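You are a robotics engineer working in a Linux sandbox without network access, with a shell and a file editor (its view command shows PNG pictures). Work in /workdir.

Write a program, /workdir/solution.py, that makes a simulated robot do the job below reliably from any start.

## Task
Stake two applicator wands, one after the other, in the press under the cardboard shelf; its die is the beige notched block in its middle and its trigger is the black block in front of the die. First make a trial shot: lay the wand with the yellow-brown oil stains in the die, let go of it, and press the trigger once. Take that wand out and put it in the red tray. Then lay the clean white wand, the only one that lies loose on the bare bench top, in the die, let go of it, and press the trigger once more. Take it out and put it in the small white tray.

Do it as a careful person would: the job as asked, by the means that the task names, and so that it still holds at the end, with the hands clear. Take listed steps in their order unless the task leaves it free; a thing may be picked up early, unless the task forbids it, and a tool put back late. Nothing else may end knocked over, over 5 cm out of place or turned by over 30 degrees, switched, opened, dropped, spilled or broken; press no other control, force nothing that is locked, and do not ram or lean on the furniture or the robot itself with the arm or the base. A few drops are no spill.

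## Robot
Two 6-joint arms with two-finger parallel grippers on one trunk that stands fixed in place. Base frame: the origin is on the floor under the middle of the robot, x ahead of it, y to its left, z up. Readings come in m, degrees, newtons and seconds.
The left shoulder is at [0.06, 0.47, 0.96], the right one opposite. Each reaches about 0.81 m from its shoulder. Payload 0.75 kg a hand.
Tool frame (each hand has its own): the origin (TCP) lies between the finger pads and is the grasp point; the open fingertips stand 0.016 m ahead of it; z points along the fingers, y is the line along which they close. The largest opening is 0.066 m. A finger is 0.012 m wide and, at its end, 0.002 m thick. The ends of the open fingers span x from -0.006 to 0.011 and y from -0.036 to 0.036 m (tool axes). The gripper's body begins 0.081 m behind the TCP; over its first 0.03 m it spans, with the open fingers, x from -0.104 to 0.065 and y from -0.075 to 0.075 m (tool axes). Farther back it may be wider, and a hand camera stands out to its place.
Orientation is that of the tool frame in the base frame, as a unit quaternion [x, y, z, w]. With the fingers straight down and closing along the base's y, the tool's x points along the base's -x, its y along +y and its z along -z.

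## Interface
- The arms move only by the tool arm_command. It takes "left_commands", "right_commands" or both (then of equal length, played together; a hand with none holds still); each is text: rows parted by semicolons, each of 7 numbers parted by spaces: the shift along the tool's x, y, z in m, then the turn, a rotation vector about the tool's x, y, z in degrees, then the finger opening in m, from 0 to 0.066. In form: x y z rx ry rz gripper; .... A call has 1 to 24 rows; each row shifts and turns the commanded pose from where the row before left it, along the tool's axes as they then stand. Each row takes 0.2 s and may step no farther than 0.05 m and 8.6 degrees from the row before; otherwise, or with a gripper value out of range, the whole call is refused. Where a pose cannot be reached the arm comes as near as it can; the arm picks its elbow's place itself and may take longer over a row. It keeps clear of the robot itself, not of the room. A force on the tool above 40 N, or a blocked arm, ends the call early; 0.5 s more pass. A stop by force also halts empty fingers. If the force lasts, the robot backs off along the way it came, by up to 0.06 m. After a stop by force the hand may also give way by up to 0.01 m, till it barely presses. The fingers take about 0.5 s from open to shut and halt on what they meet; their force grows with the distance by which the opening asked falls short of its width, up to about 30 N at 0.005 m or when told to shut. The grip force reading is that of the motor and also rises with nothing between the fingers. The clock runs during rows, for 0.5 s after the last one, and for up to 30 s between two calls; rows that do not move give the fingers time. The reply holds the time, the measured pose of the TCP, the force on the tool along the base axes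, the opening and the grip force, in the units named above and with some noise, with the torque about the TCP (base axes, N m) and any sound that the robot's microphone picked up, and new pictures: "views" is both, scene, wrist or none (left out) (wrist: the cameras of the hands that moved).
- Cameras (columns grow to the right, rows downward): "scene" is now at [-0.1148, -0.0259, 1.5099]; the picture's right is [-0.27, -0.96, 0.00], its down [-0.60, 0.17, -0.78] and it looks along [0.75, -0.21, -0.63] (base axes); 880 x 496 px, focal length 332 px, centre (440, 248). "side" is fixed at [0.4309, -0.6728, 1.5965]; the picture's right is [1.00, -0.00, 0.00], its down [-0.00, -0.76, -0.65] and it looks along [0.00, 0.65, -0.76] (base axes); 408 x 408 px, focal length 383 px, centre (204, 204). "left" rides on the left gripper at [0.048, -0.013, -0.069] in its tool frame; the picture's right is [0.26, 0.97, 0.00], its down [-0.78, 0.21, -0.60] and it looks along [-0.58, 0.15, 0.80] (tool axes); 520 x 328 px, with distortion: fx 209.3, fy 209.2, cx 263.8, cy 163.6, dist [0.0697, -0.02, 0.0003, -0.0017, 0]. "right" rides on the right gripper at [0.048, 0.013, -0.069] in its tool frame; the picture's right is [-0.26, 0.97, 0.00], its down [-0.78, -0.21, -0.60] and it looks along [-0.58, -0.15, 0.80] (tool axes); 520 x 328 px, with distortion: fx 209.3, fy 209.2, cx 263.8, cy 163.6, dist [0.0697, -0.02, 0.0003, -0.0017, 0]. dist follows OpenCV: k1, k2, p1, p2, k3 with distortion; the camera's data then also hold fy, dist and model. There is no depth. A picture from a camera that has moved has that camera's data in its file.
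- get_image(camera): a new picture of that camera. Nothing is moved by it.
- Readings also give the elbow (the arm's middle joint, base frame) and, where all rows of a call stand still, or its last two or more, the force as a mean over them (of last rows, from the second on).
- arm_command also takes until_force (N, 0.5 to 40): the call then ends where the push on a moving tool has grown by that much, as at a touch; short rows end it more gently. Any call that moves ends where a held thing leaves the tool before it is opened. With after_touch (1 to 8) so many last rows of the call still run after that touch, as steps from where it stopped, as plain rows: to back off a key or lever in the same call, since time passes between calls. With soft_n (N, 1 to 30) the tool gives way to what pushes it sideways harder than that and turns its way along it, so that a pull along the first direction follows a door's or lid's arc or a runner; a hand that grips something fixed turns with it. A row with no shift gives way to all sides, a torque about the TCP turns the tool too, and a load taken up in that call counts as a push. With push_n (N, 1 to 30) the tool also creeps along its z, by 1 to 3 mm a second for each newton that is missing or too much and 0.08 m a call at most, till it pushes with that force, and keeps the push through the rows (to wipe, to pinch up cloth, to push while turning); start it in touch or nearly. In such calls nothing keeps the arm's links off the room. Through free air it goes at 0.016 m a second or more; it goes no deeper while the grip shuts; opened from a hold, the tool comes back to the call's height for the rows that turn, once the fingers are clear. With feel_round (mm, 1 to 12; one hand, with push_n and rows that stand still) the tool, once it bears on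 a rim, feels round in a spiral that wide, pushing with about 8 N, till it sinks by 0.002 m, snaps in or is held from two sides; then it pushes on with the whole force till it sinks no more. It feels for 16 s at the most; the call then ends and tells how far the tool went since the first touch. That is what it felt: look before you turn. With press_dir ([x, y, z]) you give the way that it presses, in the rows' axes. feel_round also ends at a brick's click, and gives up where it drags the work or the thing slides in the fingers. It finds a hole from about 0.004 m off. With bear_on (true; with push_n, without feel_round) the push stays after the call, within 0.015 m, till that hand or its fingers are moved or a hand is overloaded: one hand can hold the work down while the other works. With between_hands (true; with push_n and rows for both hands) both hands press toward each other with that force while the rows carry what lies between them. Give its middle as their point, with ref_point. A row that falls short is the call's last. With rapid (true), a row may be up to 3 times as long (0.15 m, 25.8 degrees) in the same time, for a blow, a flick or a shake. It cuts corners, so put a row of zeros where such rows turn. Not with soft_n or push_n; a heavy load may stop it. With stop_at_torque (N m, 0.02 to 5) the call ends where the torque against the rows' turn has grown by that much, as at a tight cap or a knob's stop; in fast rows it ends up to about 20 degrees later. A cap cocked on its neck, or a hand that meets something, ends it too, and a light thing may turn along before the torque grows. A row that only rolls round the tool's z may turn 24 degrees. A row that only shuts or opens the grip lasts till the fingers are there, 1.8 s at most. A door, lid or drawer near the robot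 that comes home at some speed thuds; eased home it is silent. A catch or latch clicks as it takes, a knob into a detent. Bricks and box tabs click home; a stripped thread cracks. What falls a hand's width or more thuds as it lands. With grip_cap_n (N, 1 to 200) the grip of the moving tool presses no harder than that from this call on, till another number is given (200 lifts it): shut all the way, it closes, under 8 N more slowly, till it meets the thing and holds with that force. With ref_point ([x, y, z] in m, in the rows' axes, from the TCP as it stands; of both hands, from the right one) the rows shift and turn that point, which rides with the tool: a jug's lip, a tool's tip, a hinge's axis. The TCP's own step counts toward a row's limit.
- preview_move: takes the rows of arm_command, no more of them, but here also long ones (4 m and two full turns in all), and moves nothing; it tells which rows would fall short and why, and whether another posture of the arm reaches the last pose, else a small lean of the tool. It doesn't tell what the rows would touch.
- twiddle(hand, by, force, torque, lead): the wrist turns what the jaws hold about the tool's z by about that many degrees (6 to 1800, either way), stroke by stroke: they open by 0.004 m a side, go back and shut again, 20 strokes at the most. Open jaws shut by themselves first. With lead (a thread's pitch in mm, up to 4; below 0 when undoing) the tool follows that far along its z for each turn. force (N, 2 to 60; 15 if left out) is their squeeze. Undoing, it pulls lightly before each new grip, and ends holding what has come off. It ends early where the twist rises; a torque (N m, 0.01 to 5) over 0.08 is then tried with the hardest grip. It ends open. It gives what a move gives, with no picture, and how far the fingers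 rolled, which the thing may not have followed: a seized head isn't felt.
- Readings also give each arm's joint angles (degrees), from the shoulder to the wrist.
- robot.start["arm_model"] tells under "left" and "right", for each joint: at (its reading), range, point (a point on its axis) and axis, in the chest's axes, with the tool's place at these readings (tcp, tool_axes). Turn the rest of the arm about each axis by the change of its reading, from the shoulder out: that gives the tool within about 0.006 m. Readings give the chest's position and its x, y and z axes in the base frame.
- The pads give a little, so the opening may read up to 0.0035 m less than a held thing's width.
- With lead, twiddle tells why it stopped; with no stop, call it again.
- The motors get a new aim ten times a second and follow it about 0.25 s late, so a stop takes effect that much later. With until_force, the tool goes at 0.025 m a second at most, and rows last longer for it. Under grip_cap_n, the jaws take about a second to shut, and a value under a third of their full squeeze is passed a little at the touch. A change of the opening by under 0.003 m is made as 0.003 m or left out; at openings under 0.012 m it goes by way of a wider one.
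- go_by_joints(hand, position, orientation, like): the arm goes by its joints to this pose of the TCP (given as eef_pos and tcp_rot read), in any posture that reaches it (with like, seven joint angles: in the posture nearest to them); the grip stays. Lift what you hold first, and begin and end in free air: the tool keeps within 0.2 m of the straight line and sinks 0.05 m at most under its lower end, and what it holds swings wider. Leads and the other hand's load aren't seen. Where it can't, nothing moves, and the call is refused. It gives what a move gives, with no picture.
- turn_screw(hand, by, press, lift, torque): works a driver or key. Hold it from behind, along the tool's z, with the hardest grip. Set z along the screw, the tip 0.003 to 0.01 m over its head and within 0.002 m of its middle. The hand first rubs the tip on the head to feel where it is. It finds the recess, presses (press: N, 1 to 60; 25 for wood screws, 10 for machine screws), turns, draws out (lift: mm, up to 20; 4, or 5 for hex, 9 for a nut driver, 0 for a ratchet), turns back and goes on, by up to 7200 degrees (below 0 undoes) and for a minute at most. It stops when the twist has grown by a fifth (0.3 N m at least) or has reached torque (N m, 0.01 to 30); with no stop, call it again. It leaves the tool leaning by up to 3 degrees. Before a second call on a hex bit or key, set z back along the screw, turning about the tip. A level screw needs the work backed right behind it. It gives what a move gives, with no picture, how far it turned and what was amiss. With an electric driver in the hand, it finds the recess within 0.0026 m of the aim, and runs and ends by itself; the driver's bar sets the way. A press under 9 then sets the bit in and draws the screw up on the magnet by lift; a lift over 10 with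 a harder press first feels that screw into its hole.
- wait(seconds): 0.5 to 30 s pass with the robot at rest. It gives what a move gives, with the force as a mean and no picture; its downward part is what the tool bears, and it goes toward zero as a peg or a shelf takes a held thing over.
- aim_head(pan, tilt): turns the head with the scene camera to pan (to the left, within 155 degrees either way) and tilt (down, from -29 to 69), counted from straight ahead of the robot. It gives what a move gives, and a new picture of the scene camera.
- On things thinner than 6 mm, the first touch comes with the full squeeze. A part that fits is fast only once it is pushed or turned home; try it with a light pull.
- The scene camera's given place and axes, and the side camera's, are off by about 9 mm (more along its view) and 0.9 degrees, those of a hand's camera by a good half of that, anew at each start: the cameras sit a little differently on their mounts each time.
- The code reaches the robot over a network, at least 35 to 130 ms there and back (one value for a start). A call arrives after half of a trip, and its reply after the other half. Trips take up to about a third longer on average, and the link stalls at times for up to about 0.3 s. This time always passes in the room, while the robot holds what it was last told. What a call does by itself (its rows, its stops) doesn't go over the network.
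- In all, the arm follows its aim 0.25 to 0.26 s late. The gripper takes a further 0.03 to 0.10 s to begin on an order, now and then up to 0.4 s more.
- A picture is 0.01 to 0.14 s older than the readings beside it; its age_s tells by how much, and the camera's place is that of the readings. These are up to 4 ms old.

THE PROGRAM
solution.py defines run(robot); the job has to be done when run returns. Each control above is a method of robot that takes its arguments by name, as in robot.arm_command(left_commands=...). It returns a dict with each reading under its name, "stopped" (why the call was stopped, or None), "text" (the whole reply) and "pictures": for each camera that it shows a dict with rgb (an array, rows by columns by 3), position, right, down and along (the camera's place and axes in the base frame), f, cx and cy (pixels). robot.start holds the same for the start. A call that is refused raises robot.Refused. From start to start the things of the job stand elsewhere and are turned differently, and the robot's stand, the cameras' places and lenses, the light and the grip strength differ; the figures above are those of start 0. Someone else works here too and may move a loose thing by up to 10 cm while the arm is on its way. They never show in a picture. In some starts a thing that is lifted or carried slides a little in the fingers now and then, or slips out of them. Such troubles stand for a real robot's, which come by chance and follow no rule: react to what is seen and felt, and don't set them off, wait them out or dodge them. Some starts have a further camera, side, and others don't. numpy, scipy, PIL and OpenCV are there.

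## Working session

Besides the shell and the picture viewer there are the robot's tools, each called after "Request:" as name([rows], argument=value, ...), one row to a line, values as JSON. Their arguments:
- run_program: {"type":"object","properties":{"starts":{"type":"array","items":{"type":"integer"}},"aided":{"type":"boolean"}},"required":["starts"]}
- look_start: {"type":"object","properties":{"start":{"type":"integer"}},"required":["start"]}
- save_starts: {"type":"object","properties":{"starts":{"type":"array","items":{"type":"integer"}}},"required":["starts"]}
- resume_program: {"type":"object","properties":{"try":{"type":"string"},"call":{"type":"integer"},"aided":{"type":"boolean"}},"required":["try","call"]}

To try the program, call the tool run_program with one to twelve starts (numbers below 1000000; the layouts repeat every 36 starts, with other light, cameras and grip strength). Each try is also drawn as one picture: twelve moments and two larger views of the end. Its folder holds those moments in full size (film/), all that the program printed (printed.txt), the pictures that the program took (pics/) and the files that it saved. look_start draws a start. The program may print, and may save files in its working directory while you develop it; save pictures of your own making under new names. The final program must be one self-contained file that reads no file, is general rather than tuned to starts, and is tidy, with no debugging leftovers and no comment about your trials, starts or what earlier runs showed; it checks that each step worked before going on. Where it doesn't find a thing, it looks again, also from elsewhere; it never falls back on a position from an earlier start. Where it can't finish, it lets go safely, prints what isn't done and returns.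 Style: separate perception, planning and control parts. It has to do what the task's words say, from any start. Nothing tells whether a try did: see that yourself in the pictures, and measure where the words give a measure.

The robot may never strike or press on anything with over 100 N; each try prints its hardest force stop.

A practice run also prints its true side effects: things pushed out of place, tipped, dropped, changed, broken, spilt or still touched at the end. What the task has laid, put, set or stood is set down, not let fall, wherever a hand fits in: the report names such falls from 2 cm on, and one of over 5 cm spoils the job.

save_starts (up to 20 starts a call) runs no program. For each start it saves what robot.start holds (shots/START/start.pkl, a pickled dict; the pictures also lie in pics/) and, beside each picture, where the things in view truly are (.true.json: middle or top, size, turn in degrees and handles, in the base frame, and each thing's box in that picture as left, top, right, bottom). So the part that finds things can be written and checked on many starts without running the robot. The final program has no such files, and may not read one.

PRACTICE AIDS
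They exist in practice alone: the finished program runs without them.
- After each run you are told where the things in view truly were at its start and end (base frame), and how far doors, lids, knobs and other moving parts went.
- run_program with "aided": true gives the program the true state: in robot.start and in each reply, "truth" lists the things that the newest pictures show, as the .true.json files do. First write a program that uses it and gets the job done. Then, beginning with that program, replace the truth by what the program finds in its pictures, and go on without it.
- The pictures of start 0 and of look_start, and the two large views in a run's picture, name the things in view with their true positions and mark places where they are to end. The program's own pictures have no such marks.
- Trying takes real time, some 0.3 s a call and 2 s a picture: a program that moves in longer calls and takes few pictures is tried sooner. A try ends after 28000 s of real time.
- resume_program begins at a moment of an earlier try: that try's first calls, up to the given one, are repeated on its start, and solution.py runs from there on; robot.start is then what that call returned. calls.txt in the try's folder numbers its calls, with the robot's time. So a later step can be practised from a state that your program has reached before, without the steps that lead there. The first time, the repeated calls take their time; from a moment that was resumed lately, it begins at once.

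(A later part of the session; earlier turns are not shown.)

```bash
cd /workdir && cat src/3_planning*
```

```text
# ======================================================================================
# Planning: grips, stances and routes that the arm reaches with room to spare
# ======================================================================================
HAND_BODY = MM * np.array([[-20, 24, -75, 75, -103, -79], [24, 42, -46, 46, -102, -79],
                           [42, 66, -26, 26, -101, -77], [-125, -20, -27, 27, -140, -96],
                           [-40, 30, -33, 33, -230, -103]])
JOINT_RANGE = DEG * np.array([[-170, -85, 17, -170, 12, -171], [170, 78, 150, 170, 122, 171]])
EASY_ELBOW = 36 * DEG  # a straighter arm moves jerkily and misreads forces

# In the die the stem lies in the notch, the tip at the back stop and the cap on the trigger.
LAID = shift(BACK_STOP[0] - WAND_TIP, 0, TRIGGER[5] + CAP_RADIUS)
BUTTON = np.array([-11 * MM, -24 * MM, TRIGGER[5]])  # where the trigger is free beside the cap
GRIP_DEPTH = 4.5 * MM                                # of the fingertips below the cap's axis
GRIP_GAP = 26 * MM                                   # the fingers' opening round a cap
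SET_GAP = 2.5 * MM                                   # under a wand when it is let go
# A light touch fires the trigger, so the wand is let go with its stem in the notch and its cap raised.
LAYING_GAP, LAYING_DIP = 6 * MM, 5 * DEG
HOVER = 45 * MM
UP = np.array([0.0, 0.0, 1.0])


def skin(box, spacing=15 * MM):
    """Points on the faces of a box."""
    ranges = box.reshape(3, 2)
    points = np.array(list(itertools.product(*(np.linspace(a, b, 2 + int((b - a) / spacing))
                                               for a, b in ranges))))
    return points[(points[..., None] == ranges).any((1, 2))]


HAND_SKIN = np.vstack([skin(box) for box in HAND_BODY])
WAND_SKIN = np.vstack(WAND.hulls())


@functools.lru_cache(maxsize=None)
def hand_points(opening):
    """Points on the hand, each with a margin that grows with its distance from the fingertips."""
    backs = MM * np.array([0, 3, 6, 10, 15, 20, 27, 35, 45, 55, 65, 80])
    fingers = np.vstack(FingerShape(opening).hulls(backs))
    fingers[:, 1] = fingers[:, 1].clip(-opening / 2 - 26 * MM, opening / 2 + 26 * MM)
    points = np.vstack([fingers, HAND_SKIN])
    return points, 0.08 * norm(points[:, [0, 2]] - (0, FINGER_END), axis=1)


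def distances(points, pose, boxes, most=40 * MM):
    """How far each point is from the nearest box (below zero inside one)."""
    local = transform(inv(pose), points)
    boxes = boxes[((boxes[:, 0::2] < local.max(0) + most) & (boxes[:, 1::2] > local.min(0) - most)).all(1)]
    outside = np.maximum(boxes[:, 0::2] - local[:, None], local[:, None] - boxes[:, 1::2])
    return (norm(outside.clip(0), axis=2) + outside.max(2).clip(max=0)).min(1, initial=most)


def tray_boxes(tray):
    (x, y), (u, v) = tray.half, tray.half - 5 * MM
    return np.array([[u, x, -y, y, 0, tray.level], [-x, -u, -y, y, 0, tray.level],
                     [-x, x, v, y, 0, tray.level], [-x, x, -y, -v, 0, tray.level],
                     [-x, x, -y, y, 0, TRAY_FLOOR]])


def spare_in(tray, place, wand):
    """How far a wand is within a tray's rim."""
    return (tray.half - np.abs(transform(inv(place) @ wand, WAND_SKIN)[:, :2])).min()


def in_die(wand, behind=12 * MM):
    """Whether a wand lies in the notch, at most that far behind the back stop."""
    return (LAID[0, 3] - wand[0, 3] < behind and abs(transform(wand, (40 * MM, 0, 0))[1]) < 2.5 * MM
            and abs(heading(wand)) < 7 * DEG and abs(dip_of(wand)) < 3 * DEG)


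def hold_of(pitch, reverse=False):
    """A wand's pose in the tool when its cap is taken with the fingers leaning by pitch."""
    turn = attitude(0, pitch)
    spot = np.array([6 * MM * np.sin(pitch), 0, np.ptp(FINGER_SPAN) / 2 * abs(np.sin(pitch)) - GRIP_DEPTH])
    return inv(frame(rot_z(np.pi * reverse)) @ frame(turn, spot - turn @ (np.mean(FINGER_SPAN), 0, FINGER_END)))


def resting(spot, dip, height):
    """A wand's pose at a spot with its tip dipped and its lowest point at this height."""
    wand = level(spot) @ frame(rot_y(dip))
    return shift(z=height - transform(wand, WAND_SKIN)[:, 2].min()) @ wand


def lying(wand, dip):
    """The pose of a wand at this spot and dip when its cap rests on what is under it."""
    wand = level(wand) @ frame(rot_y(dip))
    return shift(z=floor_under(wand[:3, 3]) - transform(wand, WAND.hulls()[0])[:, 2].min()) @ wand


def way_out(tool):
    """The shift, for each unit of height, that draws open fingers straight off a cap."""
    way = UP - tool[:3, 1] * tool[2, 1]
    return way / way[2]


def way_back(tool):
    """The shift, for each unit of height, that draws the hand back along its fingers."""
    return tool[:3, 2] / tool[2, 2]


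def backed(tool, height, way=UP):
    return shift(*way * height) @ tool


def off_trigger(tool, gap):
    """The pose raised, by a little at most, to give open fingers this gap over the trigger."""
    room = distances(transform(tool, hand_points(GRIP_GAP)[0]), np.eye(4), TRIGGER[None]).min()
    return backed(tool, np.clip(gap - room, 0, 4 * MM))


def within_range(joints, grace=0.0):
    return bool(((joints > JOINT_RANGE[0] - grace) & (joints < JOINT_RANGE[1] + grace)).all())


class Planner:
    """Plans for one arm. All poses are in the station frame."""

    def __init__(self, estimator):
        self.estimator = estimator
        self.outward = 1 if estimator.side == "left" else -1
        self.obstacles = {"workplace": (np.eye(4), WORKPLACE)}

    def reaches(self, tool):
        return within_range(self.estimator.joints(tool))

    def room(self, points, margins=0.0):
        return min((distances(points, *obstacle) - margins).min() for obstacle in self.obstacles.values())

    def hand_room(self, tool, opening=GRIP_GAP):
        points, margins = hand_points(round(opening, 3))
        return self.room(transform(tool, points), margins)

    def room_to_work(self, tool, least, ways):
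        """The room for coming to this pose and leaving it by these ways; -1 unless over the least."""
        stages = [(tool, GRIP_GAP), (backed(tool, HOVER, ways[-1]), WIDE_OPEN),
                  (backed(tool, HOVER / 2, ways[0]), GRIP_GAP), (backed(tool, HOVER, ways[0]), GRIP_GAP)]
        room, first = 1.0, self.estimator.joints(tool)
        for pose, opening in stages:
            joints = self.estimator.joints(pose)
            if not within_range(joints) or np.abs(joints - first).max() > 60 * DEG:
                return -1.0
            room = min(room, self.hand_room(pose, opening))
            if room <= least:
                return -1.0
        return room

    def easiest(self, tools):
        """The first of these poses that leaves the elbow well bent, else the best of them."""
        options = []
        for tool in tools:
            options.append((self.estimator.joints(tool)[2], tool))
            if options[-1][0] > EASY_ELBOW:
                break
        return max(options, key=lambda option: option[0], default=(0, None))[1]

    def stance(self, wand, hold, least_room=0.0, most_roll=30):
        """The tool's pose with little roll round a wand at which it can come down and rise again."""
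        tools = (wand @ frame(rot_x(roll * DEG)) @ inv(hold)
                 for roll in sorted(range(-most_roll, most_roll + 1, 2), key=abs))
        return self.easiest(tool for tool in tools if self.room_to_work(tool, least_room, (UP, way_out(tool))) > -1)

    def taking_stance(self, wand, hold):
        """The stance for taking a wand: with as much room as can be had, if it lies beside the die."""
        rooms = (-6,) if wand[2, 3] > TRIGGER[5] else (2, 0, -3, -6)
        tools = (self.stance(wand, hold, room * MM) for room in rooms)
        return next((tool for tool in tools if tool is not None), None)

    def die_pitches(self):
        """The leans of the fingers with which this arm reaches the die best."""
        costs = {}
        for pitch in DEG * np.array([35, 30, 40, 25, 20]):
            tool = self.stance(LAID, hold_of(pitch), -8 * MM)
            if tool is not None:
                costs[pitch] = max(abs(tool[2, 1]), 0.1) + max(EASY_ELBOW - self.estimator.joints(tool)[2], 0)
        return [pitch for pitch, cost in costs.items() if cost < min(costs.values()) + 0.07]

    def laying_holds(self, wand):
        """The holds with which a loose wand can be both taken and laid in the die."""
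        return self.holds_for(wand, np.add(self.die_pitches(), LAYING_DIP))

    def laying_stance(self, hold):
        """The tool's pose for letting a wand go in the die."""
        tool = self.stance(resting(LAID, LAYING_DIP, TRIGGER[5] + LAYING_GAP), hold, -6 * MM)
        return None if tool is None else off_trigger(tool, 6.5 * MM)

    def taking_hold(self):
        return hold_of(self.die_pitches()[0])

    def trigger_stance(self):
        """The tool's pose with its shut fingers touching the trigger beside the cap."""
        corner = shift(-FINGER_SPAN[0], 0, -FINGER_END)
        return self.easiest(frame(attitude(0, 30 * DEG, -self.outward * roll * DEG), BUTTON) @ corner
                            for roll in range(4, 31, 2))

    def holds_for(self, wand, pitches, reverses=(False,), least_room=0.0, most_roll=12):
        """Those of the holds with which a loose wand can be taken."""
        holds = [hold_of(pitch, reverse) for pitch in pitches for reverse in reverses]
        return [hold for hold in holds if self.stance(wand, hold, least_room, most_roll) is not None]

    def all_holds(self, wand):
        """All holds for a loose wand; those with little room only if there are no others."""
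        pitches = DEG * np.array([10, 20, 0, -10, 30, 40, -20, 50, -30, -40])
        return (self.holds_for(wand, pitches, (False, True))
                or self.holds_for(wand, pitches, (False, True), -4 * MM, 30))

    def set_down(self, wand, holds):
        """One of the holds and a pose for letting a wand go where it can be taken anew for the die."""
        die_hold = hold_of(self.die_pitches()[0] + LAYING_DIP)
        for play, spot in itertools.product((10 * MM, 0), self.bench_spots(wand)):
            if all(self.stance(shift(y=y) @ spot, die_hold, 3 * MM, 0) is not None for y in {-play, play}):
                for dip, hold in itertools.product((0, -10, -20), holds):
                    pose = resting(spot, dip * DEG, SET_GAP)
                    if self.stance(pose, hold, 3 * MM, 8) is not None:
                        return hold, pose
        return None

    def bench_spots(self, wand):
        """Poses for a wand on the free bench beside the press, the handiest first."""
        spots = [frame(rot_z(turn * DEG), (x, self.outward * y, CAP_RADIUS)) for turn in range(-75, 76, 15)
                 for x in (-0.025, -0.015, -0.005, 0.01, 0.025) for y in np.arange(0.27, 0.45, 0.015)]
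        spots = [spot for spot in spots if self.room(transform(shift(z=0.018) @ spot, WAND_SKIN)) > 17 * MM]

        def cost(spot):
            after_rolling = spot[0, 3] - 0.04 * abs(spot[1, 0])
            return norm(spot[:2, 3] - wand[:2, 3]) + 0.03 * abs(heading(spot)) + 4 * max(-0.025 - after_rolling, 0)

        return sorted(spots, key=cost)

    def tray_stance(self, tray, place, hold):
        """The tool's pose for laying a held wand down in a tray: low, level, central and with room."""
        def crowding(wand):
            return np.interp(spare_in(tray, place, wand) / MM, (5, 10, 13, 20), (40, 22, 7, 0))

        options = []
        for dip, turn, ahead, aside in itertools.product(
                (0, 5, 10, 20, -10, -20), range(0, 360, 10), (-46, -40, -32, -26, -20, -12), range(-24, 25, 8)):
            spot = place @ frame(rot_z(turn * DEG)) @ shift(ahead * MM, aside * MM)
            wand = resting(spot, dip * DEG, TRAY_FLOOR + SET_GAP)
            if spare_in(tray, place, wand) > 5 * MM:
                cost = max(0.4 * dip, -2 * dip) + 3 * abs(heading(wand)) + crowding(wand)
                options += [(cost + 0.2 * abs(roll) + 2.5 * lift, wand, roll, lift)
                            for roll in range(-32, 33, 8) for lift in ((0, 9, 15) if dip <= 0 else (0,))]
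        best_cost, best = 120, None
        for cost, wand, roll, lift in sorted(options, key=lambda option: option[0]):
            if cost > best_cost:
                break
            tool = backed(wand @ frame(rot_x(roll * DEG)) @ inv(hold), lift * MM)
            if tool[2, 2] > -0.5:
                continue
            passing_rim = backed(wand, tray.level - TRAY_FLOOR - lift * MM, way_back(tool))
            cost += max(crowding(passing_rim) - crowding(wand), 0)
            cost += 10 * (self.outward * self.estimator.joints(tool)[5] < 0)  # the wrist must unwind
            least = max(5 - (best_cost - cost) / 3, -1)
            room = self.room_to_work(tool, least * MM, (way_back(tool),)) if least < 5 else -1
            if room > -1:
                best_cost, best = cost + 3 * max(5 - room / MM, 0), tool
        return best

    def side_stands(self, wand, tool):
        """Two free poses over this stance that are rolled to either side round the wand."""
        def stands(sign):
            for angle, height in itertools.product((16, 12, 8, 4, 0), HOVER * np.array([1, 1.3, 1.7])):
                stand = wand @ frame(rot_x(sign * angle * DEG)) @ inv(wand) @ backed(tool, height, way_out(tool))
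                if (self.reaches(stand) and abs(self.estimator.joints(stand)[5] - spin) < np.pi
                        and self.hand_room(stand, WIDE_OPEN) > 6 * MM):
                    yield stand

        spin = self.estimator.joints(tool)[5]
        return [next(stands(sign), backed(tool, HOVER, way_out(tool))) for sign in (1, -1)]

    def segment(self, start, goal, stride=0.025):
        """Poses on a straight line if the joints allow it, else on the arc that they make together."""
        first, last = self.estimator.joints(start), self.estimator.joints(goal)
        count = int(max(norm(goal[:3, 3] - start[:3, 3]) / stride, np.abs(last - first).max() / (8 * DEG))) + 1
        arc = [self.estimator.tool(joints) for joints in np.linspace(first, last, count + 1)[1:]]
        line = [frame(pose[:3, :3], point)
                for pose, point in zip(arc, np.linspace(start[:3, 3], goal[:3, 3], count + 1)[1:])]
        joints = np.array([first] + [self.estimator.joints(pose) for pose in line])
        smooth = np.abs(np.diff(joints, axis=0)).max() < 25 * DEG and within_range(joints[1:-1], 3 * DEG)
        return line if smooth else arc

    def route(self, start, goal, opening, hold=None):
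        """A way through free air: straight if that has room, else over raised and drawn back poses."""
        def room(tool):
            wand_room = 1.0 if hold is None else self.room(transform(tool @ hold, WAND_SKIN))
            return min(self.hand_room(tool, opening), wand_room)

        def shortfall(tool):
            wanted = min(12 * MM, *(gap + 0.2 * norm(tool[:3, 3] - end[:3, 3]) - 4 * MM for gap, end in ends))
            return (wanted - room(tool)) / max(wanted, 6 * MM)

        def raised(tool, height, limit=1.0):
            return frame(tool[:3, :3], (min(tool[0, 3], limit), tool[1, 3], max(tool[2, 3], height)))

        ends = [(room(start), start), (room(goal), goal)]
        best = (1.0, None)
        heights, limits = (0.0, 0.095, 0.11, 0.14, 0.18, 0.24), (1.0, -0.02, -0.035, -0.05)
        for height, limit in [*itertools.product(heights, limits), *itertools.product(heights, (-0.09,))]:
            corners = [start, raised(start, height), raised(start, height, limit),
                       raised(goal, height, limit), raised(goal, height), goal]
            path = [pose for leg in zip(corners, corners[1:]) if not np.allclose(*leg)
                    for pose in self.segment(*leg)] or [goal]
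            if within_range(np.array([self.estimator.joints(pose) for pose in path]), 4 * DEG):
                best = min(best, (max(map(shortfall, path)), path), key=lambda option: option[0])
                if best[0] <= 0:
                    break
        return best[1]
```

```bash
cd /workdir && sed -n 1,330p src/2_perception*
```

```text
# ======================================================================================
# Perception: outlines of known shapes are fitted to the edges in the hand cameras' pictures
# ======================================================================================
def along(start, end, spacing):
    """Points on a straight edge, without its ends, each with the edge's direction."""
    start, run = np.array(start), np.subtract(end, start)
    count = max(2, int(norm(run) / spacing))
    share = (np.arange(count) + 1) / (count + 1)
    return np.c_[start + np.outer(share, run), np.tile(run / norm(run), (count, 1))]


class Shape:
    """A thing's edges as an eye sees them, and how they show in a picture."""
    contrast = 10.0  # the slope of a clear edge
    tolerance = 0.8  # how many pixels an edge may be off
    signed = False   # whether each edge has its brighter side on its right
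    level = 0.0      # the height of the plane in which the shape is searched for


class BlockShape(Shape):
    """A body made of boxes."""

    def __init__(self, boxes):
        self.low, self.high = boxes[:, 0::2], boxes[:, 1::2]
        self.level = np.median(self.high[:, 2])
        edges = []
        for box, axis in itertools.product(boxes.reshape(-1, 3, 2), range(3)):
            across = [a for a in range(3) if a != axis]
            sides = list(itertools.product((0, 1), repeat=2))
            probes = np.zeros((4, 3))
            probes[:, across] = (np.array(sides) - 0.5) * 0.2 * MM
            for side in sides:
                ends = box.T.copy()
                ends[:, across] = box[across, side]
                edge = along(*ends, np.ptp(box, axis=1).min() / 15 + MM)
                near = edge[:, None, None, :3] + probes[:, None]
                filled = ((near > self.low) & (near < self.high)).all(3).any(2).sum(1)
                edges.append(edge[filled % 2 == 1])
        self.all_edges = np.vstack(edges)

    def edges(self, eye):
        points = self.all_edges[:, None, :3]
        cuts = np.array([self.low + 2e-5 - points, self.high - 2e-5 - points]) / (eye - points)
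        enter, leave = cuts.min(0).max(2), cuts.max(0).min(2)
        return self.all_edges[~((enter < leave) & (leave > 0)).any(1)]


class WandShape(Shape):
    """A cup-like cap with a thin stem and a pointed tip. The outline has the wand on its left."""
    contrast = 4.5

    def __init__(self, swell=0.0, tolerance=Shape.tolerance):
        self.stem, self.tolerance = STEM_PROFILE + (0, swell), tolerance

    def edges(self, eye):
        facing, distance = np.arctan2(eye[2], eye[1]), np.hypot(eye[1], eye[2])

        def surface(x, radius, turn):
            return x, radius * np.cos(facing + turn), radius * np.sin(facing + turn)

        def outline(profile):
            lines = []
            for sign, piece in itertools.product((1, -1), zip(profile, profile[1:])):
                ends = [surface(x, r, sign * np.arccos(min(r / distance, 1))) for x, r in piece]
                lines.append(along(*ends[::sign], 1.5 * MM))
            return np.vstack(lines)

        edges = [outline([(-CAP_HALF + MM, CAP_RADIUS), (CAP_HALF, CAP_RADIUS)])]
        for x in (-CAP_HALF, CAP_HALF):
            whole = eye[0] / x > 1
            turns = np.arange(-175, 180, 10) * DEG if whole else np.arange(-65, 70, 10) * DEG
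            rim = np.array([surface(x, CAP_RADIUS, t) + surface(0, -np.sign(x), t + np.pi / 2) for t in turns])
            edges.append(rim[np.abs(turns) < 155 * DEG] if x > 0 else rim)
        stem = outline(self.stem)
        edges.append(stem[stem[:, 0] > CAP_HALF + max(CAP_HALF - eye[0], 0) * CAP_RADIUS / distance])
        edges.append(np.tile(surface(WAND_TIP, 0, 0) + surface(0, 1, np.pi / 2), (3, 1)))
        return np.vstack(edges)

    @staticmethod
    def hulls():
        """Clouds of points round the cap and round the stem."""
        ring = np.array([(0, np.cos(t), np.sin(t)) for t in np.arange(0, 360, 30) * DEG])
        cap = [ring * CAP_RADIUS + (x, 0, 0) for x in (-CAP_HALF, 0, CAP_HALF)]
        stem = [ring[::3] * np.interp(x, *STEM_PROFILE.T) + (x, 0, 0)
                for x in np.linspace(CAP_HALF, WAND_TIP, 12)]
        return [np.vstack(cap), np.vstack(stem)]


class TrayShape(Shape):
    """An open tray, known by its rim: by the outer edge, or by both edges if the rim is bright."""
    contrast = 5.0
    tolerance = 1.3

    def __init__(self, name, length, width, height, bright):
        self.name, self.half, self.level, self.signed = name, np.array([length, width]) / 2, height, bright
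        sides = []
        for inset, sense in [(0.1 * MM, -1), (3 * MM, 1)][:1 + bright]:
            corners = [np.r_[(self.half - inset) * corner, height]
                       for corner in ((1, 1), (-1, 1), (-1, -1), (1, -1))[::sense]]
            sides += [along(corners[k - 1], corners[k], 4 * MM)[2:-2] for k in range(4)]
        self.rim = np.vstack(sides)

    def edges(self, eye):
        return self.rim


class FingerShape(Shape):
    """The two fingers at some opening, in the tool frame."""
    contrast = 8.0
    level = FINGER_END

    def __init__(self, opening):
        self.opening = opening

    def corner(self, upper, outer, back):
        """A corner of the cross section of the finger on the +y side, that far from its end."""
        y = FINGER_THICKNESS + FINGER_SWELL * back if outer else FINGER_GAPE * back
        return np.array([FINGER_SPAN[upper] + FINGER_FLARE[upper] * back, self.opening / 2 + y,
                         FINGER_END - back])

    def edges(self, eye):
        one = np.vstack([along(self.corner(1, 1, 0), self.corner(1, 1, 28 * MM), MM),
                         along(self.corner(1, 0, 0), self.corner(0, 0, 0), MM / 2),
                         along(self.corner(0, 0, 0), self.corner(0, 0, 35 * MM), MM)])
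        return np.vstack([one, one * (1, -1, 1, 1, -1, 1)])

    def hulls(self, backs=(0, 20 * MM, 40 * MM, 60 * MM)):
        one = np.array([self.corner(*k) for k in itertools.product((0, 1), (0, 1), backs)])
        return [one, one * (1, -1, 1)]


BRIGHT_AND_YELLOW = np.array([[0.4, 2.4], [0.4, 1.2], [0.4, -3.6]])
PRESS = BlockShape(np.vstack([DIE, TRIGGER, BACK_STOP, BRACKETS]))
WAND = WandShape()
HELD_WAND = WandShape(0.13 * MM, 1.3)  # close up and over a darker ground, the stem looks thicker
SLIDES = [frame(rot_y(sag * DEG)) for sag in (-24, -12, 12, 24)] + [shift(-7 * MM), shift(7 * MM)]
RED_TRAY = TrayShape("red tray", 0.150, 0.110, 0.035, bright=False)
WHITE_TRAY = TrayShape("white tray", 0.125, 0.080, 0.020, bright=True)


def in_sight(shape, eye):
    """A shape's edge points as an eye sees them, thinned out where they look crowded."""
    edges = shape.edges(eye)
    rays = edges[:, :3] - eye
    spread = norm(np.cross(rays, edges[:, 3:]), axis=1) / norm(rays, axis=1)
    return edges[np.diff(np.floor(np.cumsum(np.minimum(spread * 1.2, 1))), prepend=0) > 0]


def flatten(shape, rotation, eye, cell):
    """Some edge points of a turned shape, with the cells and normals (as complex numbers)
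    at which the eye sees them against the shape's level plane."""
    edges = in_sight(shape, eye @ rotation)
    edges = edges[::1 + len(edges) // 130]
    flat = []
    for points in (edges[:, :3], edges[:, :3] + 1e-4 * edges[:, 3:]):
        rays = points @ rotation.T - eye
        flat.append((eye + rays * ((shape.level - eye[2]) / rays[:, 2:]))[:, :2] / cell)
    normals = np.exp(1j * np.angle((flat[1] - flat[0]) @ (1j, -1)))
    return edges, flat[0].clip(-250, 250).round().astype(int), np.complex64(normals)


def edge_match(edges, slopes):
    """How well the picture's slopes (by edge point, place and colour) lie across an outline."""
    return (slopes.real ** 2 - slopes.imag ** 2).mean(0).sum(1)


def wand_match(edges, slopes):
    """How well both a cap and a stem stand out on all sides: at all, and alike as brighter, yellower or darker."""
    askew = np.abs(slopes.imag)
    alike = np.concatenate([slopes.real - askew, -slopes.real[..., :1] - askew[..., :1]], 2)
    contrasts = np.concatenate([alike, (np.abs(slopes.real) - askew).max(2, keepdims=True)], 2)

    def stands_out(*parts):
        means = np.array([contrasts[part].sum(0) / max(part.sum(), 1) for part in parts])
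        worst = (0.75 * means.min(0) + 0.25 * means.mean(0)).clip(0)
        return (worst[:, :-1].max(1) + worst[:, -1]) / 2

    x, lengthwise, side = edges[:, 0], np.abs(edges[:, 3]) > 0.5, edges[:, 3] > 0
    cap, stem = lengthwise & (x < CAP_HALF), lengthwise & (x > CAP_HALF) & (x < 50 * MM)
    rear = ~lengthwise & (x < 0) & (edges[:, 2] > 0)
    return np.sqrt(stands_out(cap & side, cap & ~side, rear) * stands_out(stem & side, stem & ~side))


def spread(extent, step):
    """Values from -extent to extent, about a step apart."""
    count = round(extent / step)
    return np.linspace(-extent, extent, 2 * count + 1) if count else np.zeros(1)


def gradients(image, blur):
    smooth = cv2.GaussianBlur(image.astype(np.float32), (0, 0), blur)
    return cv2.Sobel(smooth, -1, 1, 0) / 8, cv2.Sobel(smooth, -1, 0, 1) / 8


def sample(image, pixels):
    pixels = pixels.astype(np.float32)
    return cv2.remap(image, pixels[..., 0], pixels[..., 1], cv2.INTER_CUBIC,
                     borderMode=cv2.BORDER_REPLICATE)


class View:
    """A hand camera's picture with the readings that go with it. Poses here are the camera's."""

    def __init__(self, reply, side):
        data = reply["pictures"][side]
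        self.rgb = np.asarray(data["rgb"])
        self.focal = np.array([data["f"], data.get("fy", data["f"])])
        self.centre = np.array([data["cx"], data["cy"]])
        self.lens = data.get("dist", np.zeros(5))
        self.joints = inverse(side, read_pose(reply, side))
        self.fingers = FingerShape(reply[side + "_opening"])
        self.slopes = gradients(self.rgb @ BRIGHT_AND_YELLOW, 1.0)
        self.glare = cv2.erode(np.float32(self.rgb.mean(2) > 250), np.ones((3, 3)))
        self.hidden = np.zeros(self.rgb.shape[:2], np.uint8)

    def project(self, points):
        x, y = np.moveaxis(points[..., :2] / np.maximum(points[..., 2:], MM), -1, 0).clip(-4, 4)
        k1, k2, p1, p2 = self.lens[:4]
        r2 = np.minimum(x * x + y * y, 3)
        gain = 1 + r2 * (k1 + r2 * k2)
        return np.stack([x * gain + 2 * p1 * x * y + p2 * (r2 + 2 * x * x),
                         y * gain + 2 * p2 * x * y + p1 * (r2 + 2 * y * y)], -1) * self.focal + self.centre

    def cover(self, shape, pose):
        """Leave out what this shape hides."""
        for hull in shape.hulls():
            outline = cv2.convexHull(self.project(transform(pose, hull)).round().astype(np.int32))
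            cv2.fillConvexPoly(self.hidden, outline, 1)
            cv2.polylines(self.hidden, [outline], True, 1, 5)

    def shows(self, points, unhidden=True):
        pixels = self.project(points).round().astype(int)
        inside = ((pixels > 2) & (pixels < np.subtract(self.rgb.shape[1::-1], 3))).all(-1)
        return inside & ~(unhidden & self.hidden[pixels[..., 1] * inside, pixels[..., 0] * inside].astype(bool))

    def colours(self, points):
        return sample(self.rgb, self.project(points)[None])[0].astype(float)

    def outline(self, shape, pose):
        """A shape's edge points that are in sight, their pixels, and the normals there."""
        edges = in_sight(shape, inv(pose)[:3, 3])
        edges = edges[self.shows(transform(pose, edges[:, :3]))]
        pixels = self.project(transform(pose, edges[:, :3]))
        runs = self.project(transform(pose, edges[:, :3] + 1e-4 * edges[:, 3:])) - pixels
        return edges[:, :3], pixels, runs[:, ::-1] * (-1, 1) / (norm(runs, axis=1)[:, None] + 1e-12)

    def share(self, shape, pose):
        """How much of a shape's outline is in the picture and not hidden."""
        return self.shows(transform(pose, in_sight(shape, inv(pose)[:3, 3])[:, :3])).mean()

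    def snap(self, shape, pixels, normals, radius):
        """The picture's nearest clear edge along each normal, and how clear it is (0 to 1)."""
        if not len(pixels):
            return pixels, np.zeros(0)
        steps = np.arange(-radius - 0.25, radius + 0.3, 0.25)
        lines = pixels[:, None] + normals[:, None] * steps[:, None]
        du, dv = (sample(slope, lines) for slope in self.slopes)
        nu, nv = normals.T[:, :, None, None]
        across, askew = du * nu + dv * nv, du * nv - dv * nu
        if shape.signed:
            across, askew = across[..., :1].clip(0), askew[..., :1]
        across, askew = norm(across, axis=2), norm(askew, axis=2)
        peak = (across[:, 1:-1] >= across[:, 2:]) & (across[:, 1:-1] > across[:, :-2])
        strength = np.pad(np.where(peak, (across - askew)[:, 1:-1], 0), ((0, 0), (1, 1)))
        best = np.argmax(np.minimum(strength, 2 * shape.contrast) * np.exp(-(steps / radius) ** 2), 1)
        rows = np.arange(len(pixels))
        return lines[rows, best], np.clip((strength[rows, best] - 1) / (shape.contrast - 1), 0, 1)

    def search(self, shape, pose, span, turns=(0.0,), lifts=(0.0,), count=1, match=edge_match,
               allowed=None):
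        """The scores and poses of the best matches among shifts in the shape's plane, turns, lifts."""
        tiles = np.ceil(np.divide(span, 0.25 * norm(pose[:3, 3]))).astype(int)
        half = np.divide(span, tiles)
        found = []
        for i, j, lift in itertools.product(*(range(1 - n, n, 2) for n in tiles), lifts):
            found += self._search_tile(shape, pose, np.r_[half * (i, j), lift], half, turns, match, allowed)
        chosen = []
        for score, place in sorted(found, key=lambda item: -item[0]):
            if len(chosen) < count and all(norm(place[:2, 3] - other[:2, 3]) > 10 * MM
                                           or place[:3, 0] @ other[:3, 0] < 0.8 for _, other in chosen):
                chosen.append((score, place))
        return [(score, pose @ place) for score, place in chosen]

    def _search_tile(self, shape, pose, middle, half, turns, match, allowed):
        """Slide the outline over a part of the picture that is redrawn as from above."""
        eye = inv(pose)[:3, 3] - middle
        if transform(pose, middle)[2] < 0.4 * norm(eye):
            return []
        cell = norm(eye) / self.focal[0]
        outlines = [flatten(shape, rot_z(turn), eye, cell) for turn in turns]
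        rim = max(np.abs(cells).max() for _, cells, _ in outlines) + 1
        xs, ys = (np.arange(-n, n + 1) * cell for n in (half / cell + rim + 1).astype(int))
        plane = np.stack(np.broadcast_arrays(xs, ys[:, None], shape.level), -1) + middle
        places = plane[rim:-rim:2, rim:-rim:2] - (0, 0, shape.level)
        usable = self.shows(transform(pose, places), False) & (allowed is None or allowed(places))
        if not usable.any():
            return []
        points = transform(pose, plane)
        dx, dy = gradients(sample(self.rgb, self.project(points)) @ BRIGHT_AND_YELLOW, 1.3)
        gain = self.shows(points)[..., None] / np.sqrt(dx * dx + dy * dy + 10)
        field = np.complex64((dx + 1j * dy) * gain)
        rows, columns = 2 * np.array(np.nonzero(usable)) + rim
        found = []
        for turn, (edge_points, cells, normals) in zip(turns, outlines):
            slopes = field[rows + cells[:, 1:], columns + cells[:, :1]] * normals.conj()[:, None, None]
            scores = match(edge_points, slopes)
            found.append((scores.max(), frame(rot_z(turn), places[usable][scores.argmax()])))
        return found


Fit = namedtuple("Fit", "quality state covariance anchors")
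OFFSETS, SWAY, MOUNT, STATION, LYING, HELD = (slice(k, k + 6) for k in range(0, 36, 6))
SWAY_SPREAD = 0.25 * DEG
GLARE_CREDIT = 0.45  # an edge that is lost in glare speaks neither for a fit nor against it


def best_of(fits):
    return max(fits, key=lambda fit: fit.quality, default=Fit(0.0, None, None, None))


class Estimator:
    """A Kalman filter for one arm and what its camera sees.

    Its state holds the errors of the joint readings (a lasting part, and a sway that changes
    with the posture) and small corrections to four anchor poses: the camera's mount on the
    tool, the station in the base frame, a thing that lies in the station, and a held wand.
    """
```

```bash
cd /workdir && sed -n 330,545p src/2_perception*
```

```text
    def __init__(self, side, start):
        self.side = side
        self.state, self.covariance = np.zeros(36), np.eye(36)
        self.covariance[OFFSETS, OFFSETS] = np.diag(np.array([1.2, 1.2, 1.2, 2.5, 2.5, 3.5]) * DEG) ** 2
        self.covariance[SWAY, SWAY] = np.eye(6) * SWAY_SPREAD ** 2
        self.anchors = {block.start: np.eye(4) for block in (MOUNT, STATION, LYING, HELD)}
        self.last_joints = inverse(side, read_pose(start, side))
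        data = start["pictures"][side]
        axes = Rotation.from_matrix(np.array([data["right"], data["down"], data["along"]]).T)
        self.set(MOUNT, inv(read_pose(start, side)) @ frame(axes.as_matrix(), data["position"]),
                 (5, 5, 5, 0.4, 0.4, 0.4))

    def set(self, block, pose, spread):
        """Begin anew for one pose; the spread is in millimetres and degrees, in its own axes."""
        self.anchors = {**self.anchors, block.start: pose}
        self.state, self.covariance = self.state.copy(), self.covariance.copy()
        self.state[block] = self.covariance[block] = self.covariance[:, block] = 0
        self.covariance[block, block] = np.diag(np.multiply(spread, [MM] * 3 + [DEG] * 3)) ** 2

    def pose(self, block, state=None):
        return self.anchors[block.start] @ nudge((self.state if state is None else state)[block])

    def tool(self, joints, state=None):
        """Where the tool truly is in the station at these joint readings."""
        state = self.state if state is None else state
        return inv(self.pose(STATION, state)) @ forward(self.side, joints + state[OFFSETS] + state[SWAY])

    def joints(self, tool):
        """The joint readings that put the tool at this pose in the station."""
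        return inverse(self.side, self.pose(STATION) @ tool) - self.state[OFFSETS] - self.state[SWAY]

    def seen(self, view, block, state=None):
        """The pose in the camera of the fingers (MOUNT), the press (STATION) or a thing."""
        camera = self.pose(MOUNT, state)
        if block in (STATION, LYING):
            camera = self.tool(view.joints, state) @ camera
        return inv(camera) @ self.pose(block, state) if block in (LYING, HELD) else inv(camera)

    def advance(self, view):
        """Let the sway fade with the way that the arm has come since the last picture."""
        keep = np.exp(-0.005 - norm(view.joints - self.last_joints) / (40 * DEG))
        fade = np.ones(36)
        fade[SWAY] = keep
        self.state, self.covariance = self.state * fade, self.covariance * np.outer(fade, fade)
        self.covariance[SWAY, SWAY] += np.eye(6) * (1 - keep ** 2) * SWAY_SPREAD ** 2
        self.last_joints = view.joints

    def fit(self, view, shape, block, guess=None):
        """Fit a shape's outline, from a guess of its pose in the camera. Nothing is kept yet."""
        state, prior = self.state.copy(), inv(self.covariance)
        free = np.eye(36)[block.start if block in (MOUNT, HELD) else 0:block.stop]
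        for radius in ([] if guess is None else [0, 0]) + [5, 3, 2, 1.5, 1.5]:
            pose = self.seen(view, block, state) if radius else guess
            points, pixels, normals = view.outline(shape, pose)
            if len(points) < 20:
                return Fit(0.0, self.state, self.covariance, self.anchors)
            clear, blind = np.ones(len(points)), sample(view.glare, pixels[None])[0] > 0.5
            if radius:
                pixels, clear = view.snap(shape, pixels, normals, radius)

            def misses(trial):
                found = view.project(transform(self.seen(view, block, trial), points))
                return ((found - pixels) * normals).sum(1)

            miss = misses(state)
            slopes = np.array([misses(state + step) - miss for step in free * 1e-6]).T @ free / 1e-6
            for _ in range(3):
                weight = clear / (1 + (miss / max(0.5, radius / 4)) ** 2) if radius else clear
                information = prior + slopes.T * weight @ slopes
                step = -np.linalg.solve(information, slopes.T @ (weight * miss) + prior @ (state - self.state))
                state, miss = state + step, miss + slopes @ step
        quality = np.mean(np.maximum(clear * (np.abs(miss) < shape.tolerance), GLARE_CREDIT * blind))
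        return Fit(quality, state, inv(information), self.anchors)

    def snapshot(self):
        return Fit(0.0, self.state, self.covariance, self.anchors)

    def keep(self, fit):
        _, self.state, self.covariance, self.anchors = fit


class Observer:
    """Finds and follows the things of the job in one hand's pictures. Poses are the station's."""

    def __init__(self, estimator):
        self.estimator = estimator

    def match(self, view, shape, block, span, turn=0.0, lift=0.0):
        """The best fit of a shape near where it is expected."""
        estimator = self.estimator
        found = view.search(shape, estimator.seen(view, block), (span, span), spread(turn, 3 * DEG),
                            spread(lift, 4 * MM), 2, wand_match if isinstance(shape, WandShape) else edge_match)
        guesses = [pose for _, pose in found]
        fit = best_of(estimator.fit(view, shape, block, guess) for guess in [None] + guesses)
        if shape is WAND and turn and fit.quality < 0.75:  # the stem's two edges are easily taken for each other
            fit = best_of([fit] + [estimator.fit(view, shape, block, guess @ frame(rot_z(swerve * DEG)))
                                   for guess in guesses for swerve in (-5, -2.5, 2.5, 5)])
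        return fit

    def accept(self, fit, least):
        if fit.quality > least:
            self.estimator.keep(fit)
        return fit.quality > least

    def take_in(self, view, holding):
        """Learn from a new picture where the fingers and a held wand are, and mask them."""
        estimator = self.estimator
        estimator.advance(view)
        if view.fingers.opening > WIDE_OPEN - 3 * MM:
            self.accept(self.match(view, view.fingers, MOUNT, 16 * MM, lift=16 * MM), 0.6)
        view.cover(view.fingers, estimator.seen(view, MOUNT))
        if holding:
            self.follow_held(view)
            view.cover(WAND, estimator.seen(view, HELD))

    def follow_held(self, view):
        """Fit the held wand. It counts as having slid in the fingers only if that fits much better."""
        estimator, hold, slid = self.estimator, self.estimator.pose(HELD), []
        for slide in SLIDES:
            estimator.set(HELD, hold @ slide, (3, 0.2, 0.5, 0.1, 3, 0.5))
            slid.append(estimator.fit(view, HELD_WAND, HELD))
        estimator.set(HELD, hold, (3, 0.3, 0.2, 0.1, 0.2, 1))
        firm = self.match(view, HELD_WAND, HELD, 6 * MM)
        if not self.accept(best_of(slid), max(firm.quality + 0.22, 0.7)):
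            self.accept(firm, 0.4)

    def find_press(self, view, expected):
        """Search a wide area for the press. Tells whether the station has been found."""
        estimator = self.estimator
        estimator.set(STATION, expected, (100, 100, 5, 0.1, 0.1, 1))
        rough = view.search(PRESS, estimator.seen(view, STATION), (0.09, 0.13), spread(6 * DEG, 3 * DEG),
                            spread(0.02, 0.01), 6)
        fine = [view.search(PRESS, pose, (0.012, 0.012), spread(4 * DEG, 2 * DEG), spread(0.015, 0.005))
                for _, pose in rough]
        return self.accept(best_of(estimator.fit(view, PRESS, STATION, found[0][1]) for found in fine if found), 0.45)

    def follow_press(self, view, span, wand=None):
        """Fit the press anew, leaving out a wand that may lie in it."""
        hidden = view.hidden.copy()
        if wand is not None:
            view.cover(WAND, self.estimator.seen(view, STATION) @ wand)
        found = self.accept(self.match(view, PRESS, STATION, span, lift=span / 2), 0.4)
        view.hidden = hidden
        return found

    def find_tray(self, view, tray, middle):
        """The pose of a tray that stands on the bench round this point, or None."""
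        def on_bench(places):
            return np.all([floor_under(places + middle + (x, y, 0)) == 0
                           for x, y in itertools.product((-0.025, 0.025), repeat=2)], 0)

        camera, before = self.estimator.seen(view, STATION), self.estimator.snapshot()
        options = []
        for score, pose in view.search(tray, camera @ shift(*middle), (0.19, 0.19), spread(88 * DEG, 4 * DEG),
                                       count=4, allowed=on_bench):
            options.append((score * self.match_tray(view, tray, inv(camera) @ pose).quality, pose))
            self.estimator.keep(before)
        merit, pose = max(options, key=lambda option: option[0], default=(0, None))
        found = merit > 0.55 and view.share(tray, pose) > 0.7
        return self.follow_tray(view, tray, inv(camera) @ pose) if found else None

    def match_tray(self, view, tray, place):
        self.estimator.set(LYING, place, (10, 10, 2, 0.5, 0.5, 5))
        return self.match(view, tray, LYING, 10 * MM, 3 * DEG)

    def follow_tray(self, view, tray, place):
        if not self.accept(self.match_tray(view, tray, place), 0.5):
            return None
        place = level(self.estimator.pose(LYING))
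        return shift(z=-place[2, 3]) @ place

    def find_wand(self, view, middle, stained):
        """The pose of a stained or a clean wand that lies on the bench or the press, or None."""
        camera = self.estimator.seen(view, STATION)
        for floor in (0.0, BASE_PLATE[5], TRIGGER[5]):
            found = view.search(WAND, camera @ shift(*middle, floor + CAP_RADIUS), (0.11, 0.13),
                                np.arange(0, 360, 6) * DEG, count=4, match=wand_match,
                                allowed=lambda places: floor_under(places[..., :2] + middle) == floor)
            for score, pose in found:
                before = self.estimator.snapshot()
                wand = self.follow_wand(view, 6 * MM, 6 * DEG, inv(camera) @ pose, 0.68) if score > 0.3 else None
                if wand is not None and self.looks_like(view, stained):
                    return wand
                self.estimator.keep(before)
        return None

    def follow_wand(self, view, span, turn=0.0, near=None, least=0.5):
        """The pose of the wand that was last seen, or of one that is roughly near a pose, or None."""
        if near is not None:
            self.estimator.set(LYING, near, (10, 10, 3, 0.1, 7, 10))
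        found = self.accept(self.match(view, WAND, LYING, span, turn), least)
        return self.estimator.pose(LYING) if found else None

    def sight_wand(self, view, near):
        """A wand's rough pose and the normal of the plane through it and the camera, or None."""
        estimator, before = self.estimator, self.estimator.snapshot()
        camera = inv(estimator.seen(view, STATION))
        found = self.follow_wand(view, 25 * MM, 18 * DEG, near, 0.6)
        wand = camera @ estimator.seen(view, LYING)
        estimator.keep(before)
        return None if found is None else (found, np.cross(wand[:3, 3] - camera[:3, 3], wand[:3, 0]))

    def looks_like(self, view, stained):
        """Whether the wand last fitted may be the stained one, or the clean one: is it yellower than its tip?"""
        def yellowness(spots, percentile):
            colours = view.colours(transform(self.estimator.seen(view, LYING), MM * np.array(spots))) + 5
            return np.percentile(np.log(colours[:, 0] / colours[:, 2]), percentile)

        body = [(x, y, 8) for x in range(-8, 9, 2) for y in (-5, -2, 2, 5)] + [(x, 0, 2) for x in range(14, 40)]
        tint = yellowness(body, 75) - yellowness([(x, 0, 1.5) for x in range(48, 61)], 50)
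        return tint > 0.03 if stained else tint < 0.06
```

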